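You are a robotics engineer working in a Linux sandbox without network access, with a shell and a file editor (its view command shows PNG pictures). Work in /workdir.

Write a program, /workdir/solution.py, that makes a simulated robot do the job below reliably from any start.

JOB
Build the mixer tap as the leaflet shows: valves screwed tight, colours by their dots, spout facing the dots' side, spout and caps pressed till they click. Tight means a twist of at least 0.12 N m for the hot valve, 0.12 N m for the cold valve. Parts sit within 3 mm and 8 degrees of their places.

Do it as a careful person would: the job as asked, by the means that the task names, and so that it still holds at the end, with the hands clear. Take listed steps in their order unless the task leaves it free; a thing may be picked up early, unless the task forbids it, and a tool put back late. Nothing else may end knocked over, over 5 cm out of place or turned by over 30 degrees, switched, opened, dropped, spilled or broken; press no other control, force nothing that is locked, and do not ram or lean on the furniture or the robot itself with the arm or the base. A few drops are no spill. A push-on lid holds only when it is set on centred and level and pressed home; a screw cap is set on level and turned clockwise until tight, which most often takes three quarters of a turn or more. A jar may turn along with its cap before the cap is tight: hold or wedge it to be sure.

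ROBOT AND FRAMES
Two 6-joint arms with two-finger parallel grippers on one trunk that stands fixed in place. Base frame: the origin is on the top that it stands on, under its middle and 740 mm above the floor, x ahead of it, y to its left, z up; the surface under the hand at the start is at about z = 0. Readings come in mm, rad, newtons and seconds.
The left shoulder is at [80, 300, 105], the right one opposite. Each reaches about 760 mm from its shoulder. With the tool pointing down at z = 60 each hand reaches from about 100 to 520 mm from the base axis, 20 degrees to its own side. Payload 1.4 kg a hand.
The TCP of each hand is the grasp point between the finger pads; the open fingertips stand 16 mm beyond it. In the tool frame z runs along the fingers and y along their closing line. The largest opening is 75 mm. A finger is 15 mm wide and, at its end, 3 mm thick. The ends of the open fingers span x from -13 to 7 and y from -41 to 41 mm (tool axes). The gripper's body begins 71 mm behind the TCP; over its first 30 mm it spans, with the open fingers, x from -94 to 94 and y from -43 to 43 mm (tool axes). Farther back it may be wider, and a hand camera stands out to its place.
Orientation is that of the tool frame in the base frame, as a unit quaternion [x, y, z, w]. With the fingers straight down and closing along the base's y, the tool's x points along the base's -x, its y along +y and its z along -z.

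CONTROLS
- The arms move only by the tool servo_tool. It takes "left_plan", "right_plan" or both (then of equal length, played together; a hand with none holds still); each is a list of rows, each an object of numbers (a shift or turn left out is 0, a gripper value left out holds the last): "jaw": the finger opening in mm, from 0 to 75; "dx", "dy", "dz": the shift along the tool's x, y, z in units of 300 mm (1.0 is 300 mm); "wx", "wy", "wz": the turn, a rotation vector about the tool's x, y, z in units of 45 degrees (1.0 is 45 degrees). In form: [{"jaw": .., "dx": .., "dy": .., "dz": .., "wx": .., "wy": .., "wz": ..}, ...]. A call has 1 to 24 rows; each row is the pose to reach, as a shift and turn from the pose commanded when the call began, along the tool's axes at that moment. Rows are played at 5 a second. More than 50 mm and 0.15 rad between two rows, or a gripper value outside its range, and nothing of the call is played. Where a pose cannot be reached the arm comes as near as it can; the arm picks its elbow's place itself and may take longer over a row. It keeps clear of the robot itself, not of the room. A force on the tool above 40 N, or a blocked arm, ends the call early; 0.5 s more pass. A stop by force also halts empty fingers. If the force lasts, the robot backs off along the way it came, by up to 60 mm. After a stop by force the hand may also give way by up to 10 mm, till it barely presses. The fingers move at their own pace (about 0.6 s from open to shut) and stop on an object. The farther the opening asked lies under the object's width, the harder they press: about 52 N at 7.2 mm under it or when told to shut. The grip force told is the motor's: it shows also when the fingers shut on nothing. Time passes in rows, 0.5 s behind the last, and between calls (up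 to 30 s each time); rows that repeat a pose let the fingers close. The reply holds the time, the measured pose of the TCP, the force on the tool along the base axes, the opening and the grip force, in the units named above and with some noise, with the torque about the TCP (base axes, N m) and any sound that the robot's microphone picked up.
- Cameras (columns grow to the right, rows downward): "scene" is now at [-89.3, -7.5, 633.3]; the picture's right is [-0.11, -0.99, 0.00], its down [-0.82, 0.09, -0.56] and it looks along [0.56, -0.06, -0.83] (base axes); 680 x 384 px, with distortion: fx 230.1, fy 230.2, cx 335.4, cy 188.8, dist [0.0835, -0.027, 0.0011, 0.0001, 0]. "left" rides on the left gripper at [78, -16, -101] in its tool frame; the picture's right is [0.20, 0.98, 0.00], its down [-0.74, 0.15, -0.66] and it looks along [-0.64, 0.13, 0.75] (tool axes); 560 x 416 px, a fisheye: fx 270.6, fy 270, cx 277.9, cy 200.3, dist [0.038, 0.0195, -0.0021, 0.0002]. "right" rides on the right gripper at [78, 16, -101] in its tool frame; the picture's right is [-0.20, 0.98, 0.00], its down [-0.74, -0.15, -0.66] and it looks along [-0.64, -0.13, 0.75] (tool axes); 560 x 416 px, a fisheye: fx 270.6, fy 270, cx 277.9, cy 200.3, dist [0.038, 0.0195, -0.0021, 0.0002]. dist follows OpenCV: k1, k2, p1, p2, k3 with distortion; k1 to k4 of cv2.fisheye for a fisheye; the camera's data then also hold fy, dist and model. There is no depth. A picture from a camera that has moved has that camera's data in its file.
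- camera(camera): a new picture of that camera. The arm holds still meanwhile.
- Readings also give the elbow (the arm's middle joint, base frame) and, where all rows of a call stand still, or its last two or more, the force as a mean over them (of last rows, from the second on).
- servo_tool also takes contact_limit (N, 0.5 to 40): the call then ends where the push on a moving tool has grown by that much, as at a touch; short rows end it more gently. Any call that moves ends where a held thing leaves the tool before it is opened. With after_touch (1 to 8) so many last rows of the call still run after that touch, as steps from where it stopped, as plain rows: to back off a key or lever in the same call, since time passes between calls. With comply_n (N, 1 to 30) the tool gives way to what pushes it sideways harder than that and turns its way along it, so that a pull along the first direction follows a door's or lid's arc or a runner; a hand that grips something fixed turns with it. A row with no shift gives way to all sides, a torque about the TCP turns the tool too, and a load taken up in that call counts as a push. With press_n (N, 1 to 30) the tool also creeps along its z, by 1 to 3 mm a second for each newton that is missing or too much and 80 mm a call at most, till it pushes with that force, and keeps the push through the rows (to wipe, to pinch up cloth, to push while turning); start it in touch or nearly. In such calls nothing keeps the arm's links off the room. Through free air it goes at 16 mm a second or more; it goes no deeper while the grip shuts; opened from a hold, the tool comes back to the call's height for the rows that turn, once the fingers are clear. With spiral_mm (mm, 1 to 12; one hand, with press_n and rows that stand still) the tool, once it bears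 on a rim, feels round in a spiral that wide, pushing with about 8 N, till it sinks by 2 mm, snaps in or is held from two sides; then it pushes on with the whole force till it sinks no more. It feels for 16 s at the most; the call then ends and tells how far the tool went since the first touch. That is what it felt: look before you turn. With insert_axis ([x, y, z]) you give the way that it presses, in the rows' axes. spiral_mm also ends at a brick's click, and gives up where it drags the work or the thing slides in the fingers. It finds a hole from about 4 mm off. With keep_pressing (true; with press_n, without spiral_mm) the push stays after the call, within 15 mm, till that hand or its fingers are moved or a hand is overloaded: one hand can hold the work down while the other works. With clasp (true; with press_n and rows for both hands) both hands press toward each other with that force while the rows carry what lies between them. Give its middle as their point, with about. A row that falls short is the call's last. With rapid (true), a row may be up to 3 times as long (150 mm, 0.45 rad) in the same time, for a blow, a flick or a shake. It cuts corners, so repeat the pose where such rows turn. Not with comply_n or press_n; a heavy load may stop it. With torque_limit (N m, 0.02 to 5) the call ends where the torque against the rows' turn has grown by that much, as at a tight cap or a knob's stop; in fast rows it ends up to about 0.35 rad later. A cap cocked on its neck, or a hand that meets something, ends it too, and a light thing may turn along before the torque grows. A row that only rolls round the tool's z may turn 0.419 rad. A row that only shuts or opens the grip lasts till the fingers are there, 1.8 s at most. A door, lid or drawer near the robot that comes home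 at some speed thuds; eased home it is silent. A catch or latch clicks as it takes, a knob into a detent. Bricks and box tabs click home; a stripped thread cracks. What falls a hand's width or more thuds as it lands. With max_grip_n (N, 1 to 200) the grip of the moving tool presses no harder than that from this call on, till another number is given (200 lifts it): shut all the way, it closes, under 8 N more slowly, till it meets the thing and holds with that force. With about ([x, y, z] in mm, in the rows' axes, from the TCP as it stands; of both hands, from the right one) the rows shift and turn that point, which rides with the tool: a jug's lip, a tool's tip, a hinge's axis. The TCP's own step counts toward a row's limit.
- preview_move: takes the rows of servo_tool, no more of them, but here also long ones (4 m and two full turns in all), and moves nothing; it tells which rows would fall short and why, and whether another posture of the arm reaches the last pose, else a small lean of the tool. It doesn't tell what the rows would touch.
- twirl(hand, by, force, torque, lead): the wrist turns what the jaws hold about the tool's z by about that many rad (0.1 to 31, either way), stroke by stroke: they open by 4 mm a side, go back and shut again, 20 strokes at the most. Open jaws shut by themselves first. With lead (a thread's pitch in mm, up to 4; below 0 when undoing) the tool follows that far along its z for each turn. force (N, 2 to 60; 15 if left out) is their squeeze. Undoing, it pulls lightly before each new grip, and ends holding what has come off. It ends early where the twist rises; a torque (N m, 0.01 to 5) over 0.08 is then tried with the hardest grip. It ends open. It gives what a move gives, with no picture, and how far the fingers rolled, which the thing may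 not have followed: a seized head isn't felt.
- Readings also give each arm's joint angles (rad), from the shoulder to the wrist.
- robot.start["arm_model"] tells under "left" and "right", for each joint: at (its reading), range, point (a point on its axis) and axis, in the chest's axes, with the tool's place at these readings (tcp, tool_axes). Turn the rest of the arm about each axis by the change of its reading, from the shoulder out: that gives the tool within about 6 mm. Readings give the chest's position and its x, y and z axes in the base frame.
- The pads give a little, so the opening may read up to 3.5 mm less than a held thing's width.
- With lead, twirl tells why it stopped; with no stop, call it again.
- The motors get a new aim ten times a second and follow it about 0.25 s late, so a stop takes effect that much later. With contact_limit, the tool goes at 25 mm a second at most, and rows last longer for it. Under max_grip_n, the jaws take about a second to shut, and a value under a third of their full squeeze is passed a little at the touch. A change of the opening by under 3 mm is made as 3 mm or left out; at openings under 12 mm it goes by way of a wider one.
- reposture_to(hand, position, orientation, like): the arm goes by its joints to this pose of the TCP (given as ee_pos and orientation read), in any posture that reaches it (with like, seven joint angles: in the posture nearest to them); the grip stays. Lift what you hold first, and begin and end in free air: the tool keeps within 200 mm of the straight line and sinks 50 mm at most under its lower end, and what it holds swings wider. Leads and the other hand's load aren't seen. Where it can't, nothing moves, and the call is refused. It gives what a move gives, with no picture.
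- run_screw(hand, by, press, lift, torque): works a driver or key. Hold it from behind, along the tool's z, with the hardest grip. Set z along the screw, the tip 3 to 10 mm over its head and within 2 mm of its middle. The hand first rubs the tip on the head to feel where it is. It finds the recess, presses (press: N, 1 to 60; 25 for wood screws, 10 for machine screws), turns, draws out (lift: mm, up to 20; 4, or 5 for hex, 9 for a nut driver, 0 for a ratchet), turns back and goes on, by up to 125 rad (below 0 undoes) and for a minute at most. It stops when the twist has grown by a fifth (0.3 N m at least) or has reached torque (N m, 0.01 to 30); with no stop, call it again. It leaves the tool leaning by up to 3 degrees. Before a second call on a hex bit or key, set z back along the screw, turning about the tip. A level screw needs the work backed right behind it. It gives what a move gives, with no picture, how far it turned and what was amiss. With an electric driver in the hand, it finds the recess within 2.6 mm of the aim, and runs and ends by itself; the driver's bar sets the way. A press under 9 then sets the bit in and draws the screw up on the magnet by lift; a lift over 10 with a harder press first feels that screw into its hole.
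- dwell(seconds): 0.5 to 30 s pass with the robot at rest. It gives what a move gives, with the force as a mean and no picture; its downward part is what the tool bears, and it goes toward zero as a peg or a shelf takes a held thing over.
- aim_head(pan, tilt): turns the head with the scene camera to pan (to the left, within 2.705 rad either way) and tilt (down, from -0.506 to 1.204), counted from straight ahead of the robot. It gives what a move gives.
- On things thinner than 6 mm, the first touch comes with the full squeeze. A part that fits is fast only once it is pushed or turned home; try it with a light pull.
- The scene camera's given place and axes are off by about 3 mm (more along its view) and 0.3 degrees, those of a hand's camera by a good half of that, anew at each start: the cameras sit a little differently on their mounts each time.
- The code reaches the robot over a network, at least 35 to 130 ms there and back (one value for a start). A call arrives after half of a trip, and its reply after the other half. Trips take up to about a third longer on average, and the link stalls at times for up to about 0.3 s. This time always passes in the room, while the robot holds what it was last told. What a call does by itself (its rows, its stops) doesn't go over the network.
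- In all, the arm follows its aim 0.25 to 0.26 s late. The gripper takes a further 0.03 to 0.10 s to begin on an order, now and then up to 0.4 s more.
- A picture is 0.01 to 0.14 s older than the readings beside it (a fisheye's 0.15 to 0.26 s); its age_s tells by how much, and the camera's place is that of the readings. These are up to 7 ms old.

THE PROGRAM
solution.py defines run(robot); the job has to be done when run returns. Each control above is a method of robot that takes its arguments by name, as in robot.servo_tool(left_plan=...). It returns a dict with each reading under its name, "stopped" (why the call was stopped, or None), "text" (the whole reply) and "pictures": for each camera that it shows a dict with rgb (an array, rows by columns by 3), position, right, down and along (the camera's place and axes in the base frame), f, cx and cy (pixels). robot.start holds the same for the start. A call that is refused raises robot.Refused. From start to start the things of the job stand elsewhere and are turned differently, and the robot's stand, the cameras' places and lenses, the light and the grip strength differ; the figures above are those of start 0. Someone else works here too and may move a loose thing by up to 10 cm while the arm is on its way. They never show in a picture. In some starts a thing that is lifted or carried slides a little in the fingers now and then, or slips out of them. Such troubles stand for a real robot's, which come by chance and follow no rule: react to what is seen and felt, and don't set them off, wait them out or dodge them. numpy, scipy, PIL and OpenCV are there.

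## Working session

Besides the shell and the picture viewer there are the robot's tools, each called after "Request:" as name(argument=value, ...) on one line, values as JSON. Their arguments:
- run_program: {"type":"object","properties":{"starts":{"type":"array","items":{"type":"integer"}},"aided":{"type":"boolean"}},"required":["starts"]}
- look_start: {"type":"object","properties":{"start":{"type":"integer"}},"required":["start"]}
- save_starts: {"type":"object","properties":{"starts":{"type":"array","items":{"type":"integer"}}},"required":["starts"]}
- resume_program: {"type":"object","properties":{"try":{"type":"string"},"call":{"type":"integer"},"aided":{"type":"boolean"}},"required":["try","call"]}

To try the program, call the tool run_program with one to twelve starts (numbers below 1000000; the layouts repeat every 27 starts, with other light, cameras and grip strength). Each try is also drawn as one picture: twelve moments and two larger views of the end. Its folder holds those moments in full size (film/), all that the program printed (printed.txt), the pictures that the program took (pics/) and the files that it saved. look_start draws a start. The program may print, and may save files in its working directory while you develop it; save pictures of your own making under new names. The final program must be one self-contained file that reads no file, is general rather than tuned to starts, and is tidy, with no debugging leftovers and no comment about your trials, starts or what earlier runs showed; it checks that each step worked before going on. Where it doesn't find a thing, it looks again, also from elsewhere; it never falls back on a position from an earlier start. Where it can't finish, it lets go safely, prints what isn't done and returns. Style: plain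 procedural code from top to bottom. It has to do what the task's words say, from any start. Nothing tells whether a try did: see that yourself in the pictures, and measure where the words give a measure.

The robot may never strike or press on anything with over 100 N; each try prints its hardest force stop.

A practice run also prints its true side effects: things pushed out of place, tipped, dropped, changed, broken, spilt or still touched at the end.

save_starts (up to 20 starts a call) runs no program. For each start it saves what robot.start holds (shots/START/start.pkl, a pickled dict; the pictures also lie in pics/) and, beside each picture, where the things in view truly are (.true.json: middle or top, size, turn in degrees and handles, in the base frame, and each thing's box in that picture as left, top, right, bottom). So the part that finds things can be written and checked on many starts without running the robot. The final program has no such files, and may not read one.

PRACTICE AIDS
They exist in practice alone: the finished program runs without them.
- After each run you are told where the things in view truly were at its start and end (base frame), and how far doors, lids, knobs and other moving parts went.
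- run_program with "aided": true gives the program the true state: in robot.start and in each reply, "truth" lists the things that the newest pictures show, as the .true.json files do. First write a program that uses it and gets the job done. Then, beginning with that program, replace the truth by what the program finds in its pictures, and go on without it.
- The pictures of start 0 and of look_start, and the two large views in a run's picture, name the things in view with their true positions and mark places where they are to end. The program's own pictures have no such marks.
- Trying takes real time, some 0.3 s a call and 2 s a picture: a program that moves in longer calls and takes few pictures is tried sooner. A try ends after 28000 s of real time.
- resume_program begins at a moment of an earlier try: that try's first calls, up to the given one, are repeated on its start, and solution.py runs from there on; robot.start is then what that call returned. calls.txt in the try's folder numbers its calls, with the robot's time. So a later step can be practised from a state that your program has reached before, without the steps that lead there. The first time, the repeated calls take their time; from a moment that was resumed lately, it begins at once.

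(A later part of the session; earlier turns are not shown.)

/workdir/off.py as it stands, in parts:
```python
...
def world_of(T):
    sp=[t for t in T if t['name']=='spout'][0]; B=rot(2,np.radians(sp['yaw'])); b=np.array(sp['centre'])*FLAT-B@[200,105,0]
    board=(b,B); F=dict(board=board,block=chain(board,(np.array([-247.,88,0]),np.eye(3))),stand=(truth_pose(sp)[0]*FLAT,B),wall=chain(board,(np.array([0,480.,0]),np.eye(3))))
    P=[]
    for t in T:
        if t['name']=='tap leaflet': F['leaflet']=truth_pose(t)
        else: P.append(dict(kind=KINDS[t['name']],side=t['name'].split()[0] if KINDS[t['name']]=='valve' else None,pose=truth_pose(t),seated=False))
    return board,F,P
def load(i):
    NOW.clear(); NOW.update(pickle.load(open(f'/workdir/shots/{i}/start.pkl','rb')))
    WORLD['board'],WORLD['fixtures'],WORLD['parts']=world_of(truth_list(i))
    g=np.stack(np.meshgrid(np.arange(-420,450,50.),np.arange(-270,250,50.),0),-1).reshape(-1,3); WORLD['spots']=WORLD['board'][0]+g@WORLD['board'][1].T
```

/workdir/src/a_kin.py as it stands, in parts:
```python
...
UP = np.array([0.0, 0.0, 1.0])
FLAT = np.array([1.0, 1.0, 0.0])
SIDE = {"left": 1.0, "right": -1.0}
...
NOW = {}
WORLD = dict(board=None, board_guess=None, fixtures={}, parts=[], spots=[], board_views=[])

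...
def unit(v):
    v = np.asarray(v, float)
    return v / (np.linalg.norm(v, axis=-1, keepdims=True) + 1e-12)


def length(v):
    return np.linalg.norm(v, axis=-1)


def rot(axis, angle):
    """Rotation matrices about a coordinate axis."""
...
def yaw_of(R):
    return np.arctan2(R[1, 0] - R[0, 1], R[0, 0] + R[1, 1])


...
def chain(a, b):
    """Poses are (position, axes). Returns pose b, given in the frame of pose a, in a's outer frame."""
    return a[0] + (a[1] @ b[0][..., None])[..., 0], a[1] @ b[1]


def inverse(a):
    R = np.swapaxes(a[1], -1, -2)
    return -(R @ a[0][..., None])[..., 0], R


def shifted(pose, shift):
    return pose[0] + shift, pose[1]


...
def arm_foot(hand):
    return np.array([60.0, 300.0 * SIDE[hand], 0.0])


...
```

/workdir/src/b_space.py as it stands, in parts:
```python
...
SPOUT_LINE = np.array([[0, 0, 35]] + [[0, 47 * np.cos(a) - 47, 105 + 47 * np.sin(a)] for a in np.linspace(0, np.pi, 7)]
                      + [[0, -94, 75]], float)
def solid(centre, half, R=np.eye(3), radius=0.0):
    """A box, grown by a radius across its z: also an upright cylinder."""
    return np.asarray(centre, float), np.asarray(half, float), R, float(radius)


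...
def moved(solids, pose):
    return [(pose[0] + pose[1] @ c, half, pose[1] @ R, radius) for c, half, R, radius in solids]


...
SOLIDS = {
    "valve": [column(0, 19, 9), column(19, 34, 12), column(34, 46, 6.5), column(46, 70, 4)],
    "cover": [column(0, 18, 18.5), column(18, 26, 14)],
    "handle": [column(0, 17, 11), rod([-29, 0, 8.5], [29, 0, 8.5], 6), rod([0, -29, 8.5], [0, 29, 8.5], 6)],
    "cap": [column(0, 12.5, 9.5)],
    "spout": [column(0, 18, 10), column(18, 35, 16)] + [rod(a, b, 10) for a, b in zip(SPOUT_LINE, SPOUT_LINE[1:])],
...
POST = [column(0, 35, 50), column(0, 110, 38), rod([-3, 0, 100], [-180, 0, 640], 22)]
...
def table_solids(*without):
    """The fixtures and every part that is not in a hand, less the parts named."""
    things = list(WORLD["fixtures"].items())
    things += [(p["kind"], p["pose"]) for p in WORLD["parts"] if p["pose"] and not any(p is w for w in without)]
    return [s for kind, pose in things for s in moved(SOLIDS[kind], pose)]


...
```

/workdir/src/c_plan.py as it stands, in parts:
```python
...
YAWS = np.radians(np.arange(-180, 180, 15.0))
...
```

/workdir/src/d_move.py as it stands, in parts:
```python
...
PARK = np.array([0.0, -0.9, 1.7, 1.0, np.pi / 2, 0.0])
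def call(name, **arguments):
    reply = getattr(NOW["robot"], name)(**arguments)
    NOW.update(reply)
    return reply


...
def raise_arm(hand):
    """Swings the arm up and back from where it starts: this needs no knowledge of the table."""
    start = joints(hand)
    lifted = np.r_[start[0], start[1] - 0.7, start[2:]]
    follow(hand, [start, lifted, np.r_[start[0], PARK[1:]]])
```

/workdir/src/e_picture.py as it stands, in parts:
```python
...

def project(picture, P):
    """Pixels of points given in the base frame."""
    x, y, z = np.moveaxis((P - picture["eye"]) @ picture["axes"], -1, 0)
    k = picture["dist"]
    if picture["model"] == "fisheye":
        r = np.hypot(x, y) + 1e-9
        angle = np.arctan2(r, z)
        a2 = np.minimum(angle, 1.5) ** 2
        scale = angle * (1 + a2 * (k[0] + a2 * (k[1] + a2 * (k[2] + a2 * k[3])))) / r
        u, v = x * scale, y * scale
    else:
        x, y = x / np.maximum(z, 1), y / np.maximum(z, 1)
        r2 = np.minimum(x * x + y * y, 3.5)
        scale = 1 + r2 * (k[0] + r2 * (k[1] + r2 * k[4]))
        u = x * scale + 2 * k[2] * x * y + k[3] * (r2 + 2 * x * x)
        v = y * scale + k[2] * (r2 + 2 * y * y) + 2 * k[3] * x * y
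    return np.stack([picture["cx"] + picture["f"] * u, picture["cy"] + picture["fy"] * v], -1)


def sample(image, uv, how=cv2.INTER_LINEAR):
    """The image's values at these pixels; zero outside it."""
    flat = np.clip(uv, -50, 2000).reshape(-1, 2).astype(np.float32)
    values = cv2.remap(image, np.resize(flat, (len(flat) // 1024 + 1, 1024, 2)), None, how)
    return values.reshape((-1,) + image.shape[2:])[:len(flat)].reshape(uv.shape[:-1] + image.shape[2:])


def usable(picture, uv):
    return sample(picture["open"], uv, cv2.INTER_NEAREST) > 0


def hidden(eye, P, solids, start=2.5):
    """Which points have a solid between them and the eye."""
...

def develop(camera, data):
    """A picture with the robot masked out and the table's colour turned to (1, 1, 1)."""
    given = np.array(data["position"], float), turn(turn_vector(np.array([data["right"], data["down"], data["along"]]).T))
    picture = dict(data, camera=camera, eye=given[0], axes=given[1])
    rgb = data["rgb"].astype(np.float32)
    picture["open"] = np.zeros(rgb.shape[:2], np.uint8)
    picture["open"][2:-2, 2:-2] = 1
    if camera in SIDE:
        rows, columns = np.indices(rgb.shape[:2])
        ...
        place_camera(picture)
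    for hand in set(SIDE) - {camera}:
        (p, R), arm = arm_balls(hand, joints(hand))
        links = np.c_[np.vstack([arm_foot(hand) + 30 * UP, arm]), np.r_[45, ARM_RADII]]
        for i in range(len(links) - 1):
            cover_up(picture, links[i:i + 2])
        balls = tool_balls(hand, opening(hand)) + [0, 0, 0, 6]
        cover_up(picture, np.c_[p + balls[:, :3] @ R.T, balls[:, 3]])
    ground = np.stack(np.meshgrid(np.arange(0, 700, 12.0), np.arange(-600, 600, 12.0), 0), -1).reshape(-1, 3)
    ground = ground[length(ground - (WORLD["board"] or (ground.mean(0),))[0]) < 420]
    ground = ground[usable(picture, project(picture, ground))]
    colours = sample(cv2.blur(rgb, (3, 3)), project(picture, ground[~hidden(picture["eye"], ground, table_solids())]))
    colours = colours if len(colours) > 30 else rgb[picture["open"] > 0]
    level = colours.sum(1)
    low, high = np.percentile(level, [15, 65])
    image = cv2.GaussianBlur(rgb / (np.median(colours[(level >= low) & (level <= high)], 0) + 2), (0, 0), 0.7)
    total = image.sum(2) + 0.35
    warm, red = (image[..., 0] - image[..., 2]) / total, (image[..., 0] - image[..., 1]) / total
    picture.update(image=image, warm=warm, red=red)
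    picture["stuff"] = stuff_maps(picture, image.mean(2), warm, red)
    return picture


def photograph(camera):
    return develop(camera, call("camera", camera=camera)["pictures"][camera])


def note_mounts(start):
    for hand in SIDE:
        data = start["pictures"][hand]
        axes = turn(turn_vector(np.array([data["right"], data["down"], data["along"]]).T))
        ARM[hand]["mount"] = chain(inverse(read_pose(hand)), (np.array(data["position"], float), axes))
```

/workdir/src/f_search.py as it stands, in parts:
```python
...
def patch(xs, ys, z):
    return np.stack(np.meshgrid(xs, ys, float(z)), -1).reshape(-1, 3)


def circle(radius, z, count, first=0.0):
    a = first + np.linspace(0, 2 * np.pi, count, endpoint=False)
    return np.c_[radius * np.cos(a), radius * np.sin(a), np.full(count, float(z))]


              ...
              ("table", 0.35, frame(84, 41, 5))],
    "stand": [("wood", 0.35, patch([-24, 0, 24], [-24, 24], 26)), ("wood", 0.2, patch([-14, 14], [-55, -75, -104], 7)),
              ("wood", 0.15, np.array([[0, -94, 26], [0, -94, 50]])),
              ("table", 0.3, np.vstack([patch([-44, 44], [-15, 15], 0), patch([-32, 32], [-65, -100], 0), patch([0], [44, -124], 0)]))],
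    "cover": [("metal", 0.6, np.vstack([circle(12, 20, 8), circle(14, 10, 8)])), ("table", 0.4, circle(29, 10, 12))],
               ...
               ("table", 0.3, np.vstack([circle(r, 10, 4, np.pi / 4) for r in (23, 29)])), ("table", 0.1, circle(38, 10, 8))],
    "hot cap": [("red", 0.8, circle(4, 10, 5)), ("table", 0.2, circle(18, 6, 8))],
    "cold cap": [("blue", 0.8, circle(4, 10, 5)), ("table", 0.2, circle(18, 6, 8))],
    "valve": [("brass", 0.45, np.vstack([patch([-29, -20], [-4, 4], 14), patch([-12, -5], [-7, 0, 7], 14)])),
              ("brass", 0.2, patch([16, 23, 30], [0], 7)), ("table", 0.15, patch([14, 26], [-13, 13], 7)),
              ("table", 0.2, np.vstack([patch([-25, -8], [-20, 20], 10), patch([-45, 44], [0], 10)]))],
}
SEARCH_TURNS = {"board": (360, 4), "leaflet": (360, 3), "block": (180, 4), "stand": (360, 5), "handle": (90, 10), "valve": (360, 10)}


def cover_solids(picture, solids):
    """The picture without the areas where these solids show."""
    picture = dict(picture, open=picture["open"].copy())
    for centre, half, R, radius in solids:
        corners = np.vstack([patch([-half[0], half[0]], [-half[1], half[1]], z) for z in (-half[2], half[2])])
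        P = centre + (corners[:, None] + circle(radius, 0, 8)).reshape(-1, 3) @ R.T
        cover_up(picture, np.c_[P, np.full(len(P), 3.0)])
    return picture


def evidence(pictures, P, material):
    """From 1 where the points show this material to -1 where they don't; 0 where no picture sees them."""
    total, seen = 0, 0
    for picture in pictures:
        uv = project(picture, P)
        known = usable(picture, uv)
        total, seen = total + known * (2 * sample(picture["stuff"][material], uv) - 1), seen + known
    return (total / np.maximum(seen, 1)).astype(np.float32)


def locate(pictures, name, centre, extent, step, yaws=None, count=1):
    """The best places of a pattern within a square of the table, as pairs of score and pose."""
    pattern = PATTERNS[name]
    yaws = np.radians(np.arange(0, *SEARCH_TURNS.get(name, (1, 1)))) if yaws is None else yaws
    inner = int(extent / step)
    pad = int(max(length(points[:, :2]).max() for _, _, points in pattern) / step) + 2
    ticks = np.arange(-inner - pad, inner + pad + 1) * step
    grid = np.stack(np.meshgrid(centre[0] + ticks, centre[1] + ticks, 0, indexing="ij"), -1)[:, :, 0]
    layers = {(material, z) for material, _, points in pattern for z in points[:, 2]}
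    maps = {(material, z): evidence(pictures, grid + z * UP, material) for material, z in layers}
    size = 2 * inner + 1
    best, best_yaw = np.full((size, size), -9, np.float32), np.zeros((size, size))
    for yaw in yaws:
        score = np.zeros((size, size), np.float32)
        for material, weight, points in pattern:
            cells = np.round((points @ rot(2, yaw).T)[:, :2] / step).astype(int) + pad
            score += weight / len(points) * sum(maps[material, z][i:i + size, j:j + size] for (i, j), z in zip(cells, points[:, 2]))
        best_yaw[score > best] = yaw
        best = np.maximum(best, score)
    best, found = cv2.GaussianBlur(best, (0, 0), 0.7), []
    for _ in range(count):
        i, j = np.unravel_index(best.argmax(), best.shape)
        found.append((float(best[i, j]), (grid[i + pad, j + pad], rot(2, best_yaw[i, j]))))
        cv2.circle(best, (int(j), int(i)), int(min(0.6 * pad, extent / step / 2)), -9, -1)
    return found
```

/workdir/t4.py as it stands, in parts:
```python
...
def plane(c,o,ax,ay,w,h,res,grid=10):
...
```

View /workdir/v/a.png

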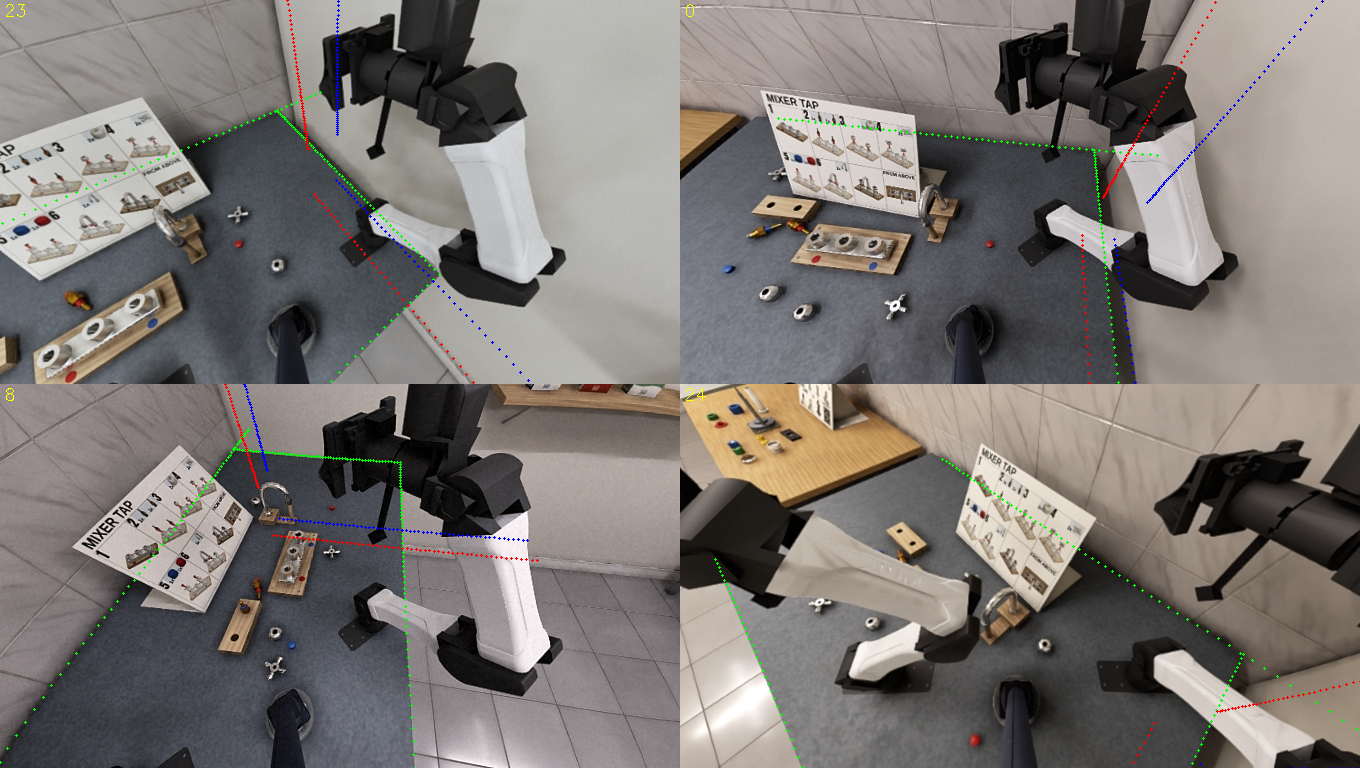

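```bash
cd /workdir && python3 - <<'EOF'
s=open('src/f_search.py').read()
s=s.replace('''              ("wood", 0.15, np.array([[0, -94, 26], [0, -94, 50]])),
              ("table", 0.3,''','''              ("wood", 0.1, np.array([[0, -94, 26], [0, -94, 50]])), ("table", -0.15, SPOUT_LINE[1:-1:2].round() + 7 * UP),
              ("table", 0.25,''').replace('"stand": [("wood", 0.35,','"stand": [("wood", 0.3,')
s=s.replace('''("table", 0.15, patch([14, 26], [-13, 13], 7)),
              ("table", 0.2, np.vstack''','''("brass", -0.15, patch([14, 26], [-13, 13], 7)),
              ("brass", -0.2, np.vstack''')
s=s.replace('''("red", 0.8, circle(4, 10, 5)), ("table", 0.2, circle(18, 6, 8))''','''("red", 0.65, circle(4, 10, 5)), ("table", 0.35, circle(19, 6, 8))''').replace('''("blue", 0.8, circle(4, 10, 5)), ("table", 0.2, circle(18, 6, 8))''','''("blue", 0.65, circle(4, 10, 5)), ("table", 0.35, circle(19, 6, 8))''')
s=s.replace('''SEARCH_TURNS = {"board": (360, 4), "leaflet": (360, 3), "block": (180, 4), "stand": (360, 5), "handle": (90, 10), "valve": (360, 10)}''','''SEARCH_TURNS = {"board": (360, 4), "handle": (90, 10), "valve": (360, 10)}''')
s=s.replace('def cover_solids(picture, solids):','def cover_solids(picture, solids, grown=3.0):').replace('np.full(len(P), 3.0)','np.full(len(P), grown)')
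s=s.replace('''-1 where they don't; 0 where no picture sees them."""''','''-1 where they don't; about 0 where no picture sees them."""''')
s=s.replace('''    return (total / np.maximum(seen, 1)).astype(np.float32)
''','''    return np.where(seen > 0, total / np.maximum(seen, 1), 0 if material == "table" else -0.3).astype(np.float32)
''')
s=s.replace('''    best, found = cv2.GaussianBlur(best, (0, 0), 0.7), []
''','''    best, found = cv2.GaussianBlur(best, (0, 0), 0.7), []
    best[~on_table(grid[pad:-pad, pad:-pad], 10)] = -9
''')
s=s.replace('''def locate(''','''def on_table(P, margin):
    if WORLD["edges"] is None:
        return np.ones(P.shape[:-1], bool)
    xy = ((P - WORLD["board"][0]) @ WORLD["board"][1])[..., :2]
    return ((xy > WORLD["edges"][0] + margin) & (xy < WORLD["edges"][1] - margin)).all(-1)


def table_edge(pictures, outward):
    """How far from the board the table's colour ends in one of the board's directions."""
    origin, axes = WORLD["board"]
    distances = np.arange(150, 1000, 6.0)
    P = origin + (distances[:, None, None] * outward + np.arange(-330, 450, 10.0)[:, None] * np.abs(outward[[1, 0, 2]])) @ axes.T
    steps = []
    for picture in pictures:
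        uv = project(picture, P)
        known, colour = usable(picture, uv), np.log(sample(picture["image"], uv) + 0.1)
        change = colour[6:] - colour[:-6]
        size = np.abs(change.mean(-1)) + 3 * np.abs(change[..., 0] - change[..., 2])
        steps.append(np.where(known[6:] & known[:-6], size > 0.22, np.nan))
    steps = np.concatenate(steps, 1)
    share = np.nansum(steps, 1) / (np.isfinite(steps).sum(1) + 8)
    return distances[3:-3][np.argmax(share > 0.55)] + 12 if share.max() > 0.55 else distances[-1]


def locate(''')
open('src/f_search.py','w').write(s)
s=open('src/a_kin.py').read().replace('fixtures={}, parts=[]','edges=None, fixtures={}, parts=[]'); open('src/a_kin.py','w').write(s)
s=open('src/d_move.py').read().replace('np.r_[start[0], PARK[1:]]])','np.r_[start[0], PARK[1:]], PARK])'); open('src/d_move.py','w').write(s)
EOF
cat > src/h_survey.py <<'EOF'
# ------------------------------------------------------------------ survey of the table

MIDDLE = np.array([330.0, 0.0, 0.0])
PLATES = [solid(arm_foot(hand), [38, 103, 3]) for hand in SIDE]


def scene_pictures():
    pictures = []
    for pan in (-0.65, 0.0, 0.65):
        call("aim_head", pan=pan, tilt=1.0)
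        pictures.append(photograph("scene"))
    return pictures


def find_fixture(pictures, name, yaws=None):
    rough = locate(pictures, name, MIDDLE, 600, 5, yaws)[0][1]
    return locate(pictures, name, rough[0], 14, 2, yaw_of(rough[1]) + np.radians(np.arange(-4, 5)))[0]


def find_fixtures(pictures):
    """Finds the board, the table's edges, the spout's stand, the wooden block and the leaflet. False without the board."""
    pictures = [cover_solids(picture, POST + PLATES) for picture in pictures]
    score, board = find_fixture(pictures, "board")
    if score < 0.3:
        return False
    fixtures = WORLD["fixtures"]
    WORLD["board"] = WORLD["board_guess"] = fixtures["board"] = board
    facing, square = np.radians(np.arange(-24, 25, 3)), YAWS[::6]
    for name, turns, last in (("stand", square, "board"), ("block", square[:2], "stand"), ("leaflet", facing, "block")):
        pictures = [cover_solids(picture, moved(SOLIDS[last], fixtures[last])) for picture in pictures if last in fixtures] or pictures
        score, pose = find_fixture(pictures, name, yaw_of(board[1]) + turns)
        if score > 0.25:
            fixtures[name] = pose
    pictures = [cover_solids(picture, table_solids(), 10) for picture in pictures]
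    WORLD["edges"] = [sign * np.array([table_edge(pictures, sign * way) for way in np.eye(3)[:2]]) for sign in (-1, 1)]
    (left, front), (right, back) = WORLD["edges"]
    for name, x, y, turned in (("wall", 0, back, 0), ("wall 2", left - 50, 0, 1), ("wall 3", right + 50, 0, -1)):
        fixtures[name] = chain(board, (np.array([x, y, 0]), rot(2, turned * np.pi / 2)))
    spots = board[0] + patch(np.arange(left + 90, right - 90, 50), np.arange(front + 90, back - 90, 50), 0) @ board[1].T
    WORLD["spots"] = spots[length(spots - board[0]) < 480]
    return True


EOF
sed -i 's/for s in moved(SOLIDS\[kind\], pose)\]/for s in moved(SOLIDS[kind.split()[0]], pose)]/' src/b_space.py
cat > p4.py <<'EOF'
exec(open('/workdir/off.py').read())
for i in map(int,sys.argv[1:]):
    D=pickle.load(open(glob.glob(f'runs/02[34]_start{i}/scene.pkl')[-1],'rb')); NOW.update(D[0]); note_mounts(D[0]); t0=time.time()
    T={(t['name'],tuple(t['centre'])):t for d in D for t in d['truth']}; tb,TF,TP=world_of(list(T.values()))
    WORLD.update(board=None,fixtures={},parts=[],edges=None); pics=[]
    for d in D[2:]: NOW.update(d); pics.append(develop('scene',d['pictures']['scene']))
    ok=find_fixtures(pics); out=[]
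    if not ok: print(i,'no board'); continue
    for name in('board','leaflet','block','stand'):
        if name not in WORLD['fixtures']: out.append(name+' NONE'); continue
        e=chain(inverse(TF[name]),WORLD['fixtures'][name]); out.append(f'{name} {e[0][:2].round()} {np.degrees(yaw_of(e[1])):.0f}')
    print(i,' | '.join(out),WORLD['edges'],round(time.time()-t0,1)); out=[]; F=WORLD['fixtures']
    pics=[cover_solids(p,POST+PLATES+moved(SOLIDS['leaflet'],F['leaflet'])) for p in pics]
    for name in('valve','cover','handle','hot cap','cold cap'):
        c=locate(pics,name,[330,0,0],800,3,count=3 if ' ' not in name else 2); s=name+':'
        if name=='valve': pics=[cover_solids(cover_solids(p,[s for n in('board','block','stand') for s in moved(SOLIDS[n],F[n])]),moved(SOLIDS['spout'],shifted(F['stand'],7*UP)),10) for p in pics]
        for sc,pose in c:
            mid=lambda p:p['pose'][0]+35*p['pose'][1][:,2]*(p['kind']=='valve'); n=min(TP,key=lambda p:length((mid(p)-pose[0])[:2])); d=length((mid(n)-pose[0])[:2])
            s+=f" {sc:.2f}"+(f"({n['kind'][:3] if n['kind'] not in name else ''}{d:.0f}"+(f",{np.degrees(np.arccos(unit(n['pose'][1][:,2]*FLAT+1e-6)@pose[1][:,0])):.0f}d" if name=='valve' else '')+")" if d<30 else 'X')
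        out.append(s)
    print('    ',' | '.join(out),round(time.time()-t0,1))
EOF
python3 p4.py 0 4 8 11 16 19 23
```

```text
0 board [-4. -4.] 0 | leaflet [-9.  1.] -2 | block [  4. -11.] -177 | stand [ 2. -6.] -3 [array([-678., -366.]), array([672., 468.])] 0.5
     valve: 0.74(10,3d) 0.67X 0.45(28,130d) | cover: 0.48(han7) 0.35(8) 0.30(8) | handle: 0.61(3) 0.28X 0.26X | hot cap: 0.90(3) 0.31(val6) | cold cap: 0.76(4) 0.39(15) 1.2
4 board [-2. -5.] 1 | leaflet [-1. -2.] -0 | block [13. -2.] -179 | stand [ 4. -6.] -3 [array([-666., -360.]), array([678., 294.])] 0.5
     valve: 0.73(4,0d) 0.52(27,170d) 0.48(9,7d) | cover: 0.43(han4) 0.38(8) 0.32(6) | handle: 0.58(5) 0.28X 0.22(cov8) | hot cap: 0.85(5) 0.12(val10) | cold cap: 0.74(4) 0.39(11) 1.1
8 board [-4.  2.] -0 | leaflet [-6.  3.] -0 | block [0. 6.] -178 | stand [-8.  3.] 3 [array([-672., -366.]), array([660., 462.])] 0.5
     valve: 0.83(2,94d) 0.52X 0.45X | cover: 0.72(2) 0.53(3) 0.42(han12) | handle: 0.77(0) 0.71(3) 0.44(cov5) | hot cap: 0.76(13) 0.61(val8) | cold cap: 0.93(3) 0.28(14) 1.1
11 board [-4. -3.] 0 | leaflet [-11.   1.] 0 | block [450.  20.] -92 | stand [-907.  -44.] -93 [array([-684., -372.]), array([672., 468.])] 0.4
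     valve: 0.71X 0.58(10,7d) 0.41(9,37d) | cover: 0.60(5) 0.49(17) 0.49(han4) | handle: 0.74(9) 0.49(9) 0.35(cov19) | hot cap: 0.92(4) 0.33(val5) | cold cap: 0.81(4) 0.68(14) 1.1
16 board [5. 1.] 1 | leaflet [5. 6.] 0 | block [-12.   5.] -180 | stand [-6.  4.] 4 [array([-684., -366.]), array([672., 468.])] 0.4
     valve: 0.87(3,3d) 0.74(7,1d) 0.71(28,139d) | cover: 0.73(9) 0.73(10) 0.47(han8) | handle: 0.73(9) 0.66(3) 0.41(cov16) | hot cap: 0.72(3) 0.56(val4) | cold cap: 0.97(1) 0.32(val5) 1.1
19 board [0. 0.] 0 | leaflet [-2. -2.] -1 | block [31. 18.] -88 | stand [ 0. -6.] -1 [array([-996., -366.]), array([210., 456.])] 0.4
     valve: 0.75(3,11d) 0.69(28,109d) 0.47X | cover: 0.75(1) 0.60(2) 0.21(16) | handle: 0.35(cov2) 0.32(cov1) 0.10(cov23) | hot cap: 0.35(val10) 0.32(val10) | cold cap: 0.83(11) 0.75(4) 1.1
23 board [2. 0.] 1 | leaflet [ 2. -2.] 0 | block NONE | stand [ 2. -6.] -1 [array([-996., -372.]), array([180., 450.])] 0.4Traceback (most recent call last):
  File "/workdir/p4.py", line 16, in <module>
    if name=='valve': pics=[cover_solids(cover_solids(p,[s for n in('board','block','stand') for s in moved(SOLIDS[n],F[n])]),moved(SOLIDS['spout'],shifted(F['stand'],7*UP)),10) for p in pics]
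                                                                                                                      ~^^^
KeyError: 'block'
```

```bash
cd /workdir && cat > p6.py <<'EOF'
exec(open('/workdir/off.py').read())
for i in (0,4,8,11,16,19,23):
    D=pickle.load(open(glob.glob(f'runs/02[34]_start{i}/scene.pkl')[-1],'rb')); NOW.update(D[0]); note_mounts(D[0])
    T={(t['name'],tuple(t['centre'])):t for d in D for t in d['truth']}; tb,TF,TP=world_of(list(T.values()))
    WORLD.update(board=None,fixtures={},parts=[],edges=None); pics=[]
    for d in D[2:]: NOW.update(d); pics.append(cover_solids(develop('scene',d['pictures']['scene']),POST+PLATES+moved(SOLIDS['leaflet'],TF['leaflet'])))
    out=[]
    for n,P in(('table',patch(np.arange(-600,600,20),np.arange(-300,400,20),0)),('front',patch(np.arange(-600,600,20),[-400,-450],0)),('back',patch(np.arange(-600,600,20),[510,560],0)),('right',patch([710,760],np.arange(-300,400,20),0))):
        P=tb[0]+P@tb[1].T; V=np.vstack([np.c_[sample(p['warm'],project(p,P)),sample(p['image'],project(p,P)).mean(1)][usable(p,project(p,P))] for p in pics])
        if len(V)>5: out.append(f"{n} w{(100*np.percentile(V[:,0],[10,50,90])).round()} l{np.percentile(V[:,1],[10,50,90]).round(1)}")
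    print(i,*out)
EOF
python3 p6.py
```

```text
0 table w[-2. -2.  6.] l[0.8 1.2 1.6] front w[2. 3. 3.] l[1.9 2.  2.2] back w[4. 4. 5.] l[1.1 1.3 1.6] right w[3. 5. 6.] l[0.6 0.9 1.9]
4 table w[-2. -2.  3.] l[0.6 1.  1.4] front w[0. 2. 2.] l[1.5 1.7 1.9] back w[3. 4. 6.] l[0.3 0.8 1. ]
8 table w[-1. -0.  8.] l[0.8 1.  1.4] front w[5. 5. 7.] l[1.6 1.9 2.2] back w[5. 6. 6.] l[1.2 1.5 1.9] right w[7. 7. 7.] l[1.8 1.9 2. ]
11 table w[-2. -1.  5.] l[0.8 1.1 1.6] front w[1. 2. 3.] l[1.8 2.1 2.4] back w[4. 4. 5.] l[0.8 1.2 1.5] right w[4. 5. 7.] l[0.8 1.1 2.1]
16 table w[-1. -0.  6.] l[0.7 0.9 1.2] front w[4. 5. 5.] l[1.4 1.8 1.9] back w[5. 5. 6.] l[0.8 1.1 1.4] right w[5. 5. 6.] l[1.6 1.8 1.9]
19 table w[-1. -0.  6.] l[0.8 1.  1.7] front w[3. 5. 6.] l[1.9 2.4 2.7] back w[5. 6. 7.] l[0.9 1.5 1.9] right w[6. 7. 7.] l[1.4 1.8 2.2]
23 table w[-1. -0.  6.] l[0.8 1.1 1.7] front w[3. 4. 6.] l[1.7 2.2 2.6] back w[5. 6. 7.] l[0.7 1.3 1.7] right w[6. 6. 7.] l[1.3 1.7 2.1]
```

```bash
cd /workdir && python3 - <<'EOF'
s=open('src/e_picture.py').read()
a=s.index('    ground = np.stack(np.meshgrid(np.arange(0, 700'); b=s.index('    total = image.sum(2)')
s=s[:a]+'''    image = cv2.GaussianBlur(rgb / table_colour(picture, rgb), (0, 0), 0.7)
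'''+s[b:]
s=s.replace('''def develop(camera, data):''','''def table_colour(picture, rgb):
    """The colour of the bare table: the largest cool and evenly tinted share of what lies in its plane."""
    P = np.stack(np.meshgrid(np.arange(-50, 800, 11.0), np.arange(-700, 700, 11.0), 0), -1).reshape(-1, 3)
    P = P[usable(picture, project(picture, P)) & (length(P - (WORLD["board"] or (MIDDLE,))[0]) < 450)]
    P = P[~hidden(picture["eye"], P, table_solids())]
    colours = sample(cv2.blur(rgb, (5, 5)), project(picture, P)) if len(P) > 30 else rgb[picture["open"] > 0]
    colours = colours[colours.sum(1) >= np.percentile(colours.sum(1), 15)] + 1
    tint = (colours[:, 0] - colours[:, 2]) / colours.sum(1)
    cool = np.percentile(tint, 25)
    for _ in range(3):
        bare = np.abs(tint - cool) <= max(0.018, np.abs(tint - cool).min())
        cool = np.median(tint[bare])
    return np.median(colours[bare], 0)


def develop(camera, data):''')
s=s.replace('''def project(picture, P):''','''MIDDLE = np.array([330.0, 0.0, 0.0])


def project(picture, P):''')
open('src/e_picture.py','w').write(s)
s=open('src/f_search.py').read()
a=s.index('    steps = []'); b=s.index('def locate(')
s=s[:a]+'''    votes = 0
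    for picture in pictures:
        uv = project(picture, P)
        bare = sample(cv2.blur(picture["warm"], (5, 5)), uv) < 0.022
        votes = votes + (usable(picture, uv) * np.where(bare, 1, -1)).sum(1)
    return distances[np.argmax(np.cumsum(votes + 0.01))] + 3


'''+s[b:]
s=s.replace('np.arange(150, 1000, 6.0)','np.arange(150, 900, 6.0)')
open('src/f_search.py','w').write(s)
s=open('src/h_survey.py').read()
s=s.replace('MIDDLE = np.array([330.0, 0.0, 0.0])\n','')
a=s.index('def find_fixture(')
s=s[:a]+'''def find_fixture(pictures, name, turns, least):
    """Looks for a fixture at these turns from the board, and notes it if it shows well enough."""
    yaws = turns + (yaw_of(WORLD["board"][1]) if WORLD["board"] else 0)
    rough = locate(pictures, name, MIDDLE, 600, 5, yaws)[0][1]
    score, pose = locate(pictures, name, rough[0], 14, 2, yaw_of(rough[1]) + np.radians(np.arange(-4, 5)))[0]
    if score > least:
        WORLD["fixtures"][name] = pose
    return score > least


def without(pictures, *names):
    solids = [s for name in names if name in WORLD["fixtures"] for s in moved(SOLIDS[name], WORLD["fixtures"][name])]
    return [cover_solids(picture, solids) for picture in pictures]


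def find_station(pictures):
    """Finds the board, the leaflet, the table's edges and the spout's stand. Beyond the table may be walls."""
    pictures = [cover_solids(picture, POST + PLATES) for picture in pictures]
    if not find_fixture(pictures, "board", np.radians(np.arange(0, 360, 4)), 0.35):
        return False
    board = WORLD["board"] = WORLD["board_guess"] = WORLD["fixtures"]["board"]
    pictures = without(pictures, "board")
    find_fixture(pictures, "leaflet", np.radians(np.arange(-24, 25, 3)), 0.25)
    WORLD["edges"] = [sign * np.array([table_edge(without(pictures, "leaflet"), sign * way) for way in np.eye(3)[:2]])
                      for sign in (-1, 1)]
    (left, front), (right, back) = WORLD["edges"]
    for name, x, y, turned in (("wall", 0, back, 0), ("wall 2", left - 45, 0, 1), ("wall 3", right + 45, 0, -1)):
        WORLD["fixtures"][name] = chain(board, (np.array([x, y, 0]), rot(2, turned * np.pi / 2)))
    spots = board[0] + patch(np.arange(left + 90, right - 90, 50), np.arange(front + 90, back - 90, 50), 0) @ board[1].T
    WORLD["spots"] = spots[length(spots - board[0]) < 480]
    find_fixture(pictures, "stand", YAWS[::6], 0.3)
    find_fixture(without(pictures, "stand"), "block", YAWS[:7:6], 0.45)
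    return True


'''
open('src/h_survey.py','w').write(s)
s=open('p4.py').read().replace('find_fixtures','find_station').replace("for n in('board','block','stand') for","for n in('board','block','stand') if n in F for"); open('p4.py','w').write(s)
EOF
python3 p4.py 0 4 8 11 16 19 23 | grep -v '^  '
```

```text
0 board [-4. -4.] 0 | leaflet [-9.  1.] -2 | block [  0. -11.] -176 | stand [ 1. -6.] -3 [array([-681., -375.]), array([675., 471.])] 0.5
4 board [-2. -5.] 1 | leaflet [-3. -2.] -0 | block [ 6. -3.] -179 | stand [ 4. -6.] -3 [array([-675., -375.]), array([681., 471.])] 0.5
8 board [-4.  2.] -0 | leaflet [-6.  3.] -0 | block [0. 6.] -178 | stand [-8.  3.] 3 [array([-675., -369.]), array([657., 471.])] 0.5
11 board [-4. -3.] 0 | leaflet [-11.   1.] 0 | block [ 1. -1.] -177 | stand [-1. -4.] -4 [array([-687., -375.]), array([675., 471.])] 0.5
16 board [5. 1.] 1 | leaflet [5. 6.] 0 | block [-12.   5.] -180 | stand [-6.  4.] 4 [array([-681., -369.]), array([669., 483.])] 0.5
19 board [0. 0.] 0 | leaflet [-2. -2.] -1 | block NONE | stand [ 0. -6.] -1 [array([-669., -375.]), array([669., 465.])] 0.5
23 board [2. 0.] 1 | leaflet [ 2. -2.] 0 | block NONE | stand [ 2. -6.] -1 [array([-675., -375.]), array([675., 459.])] 0.5
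```

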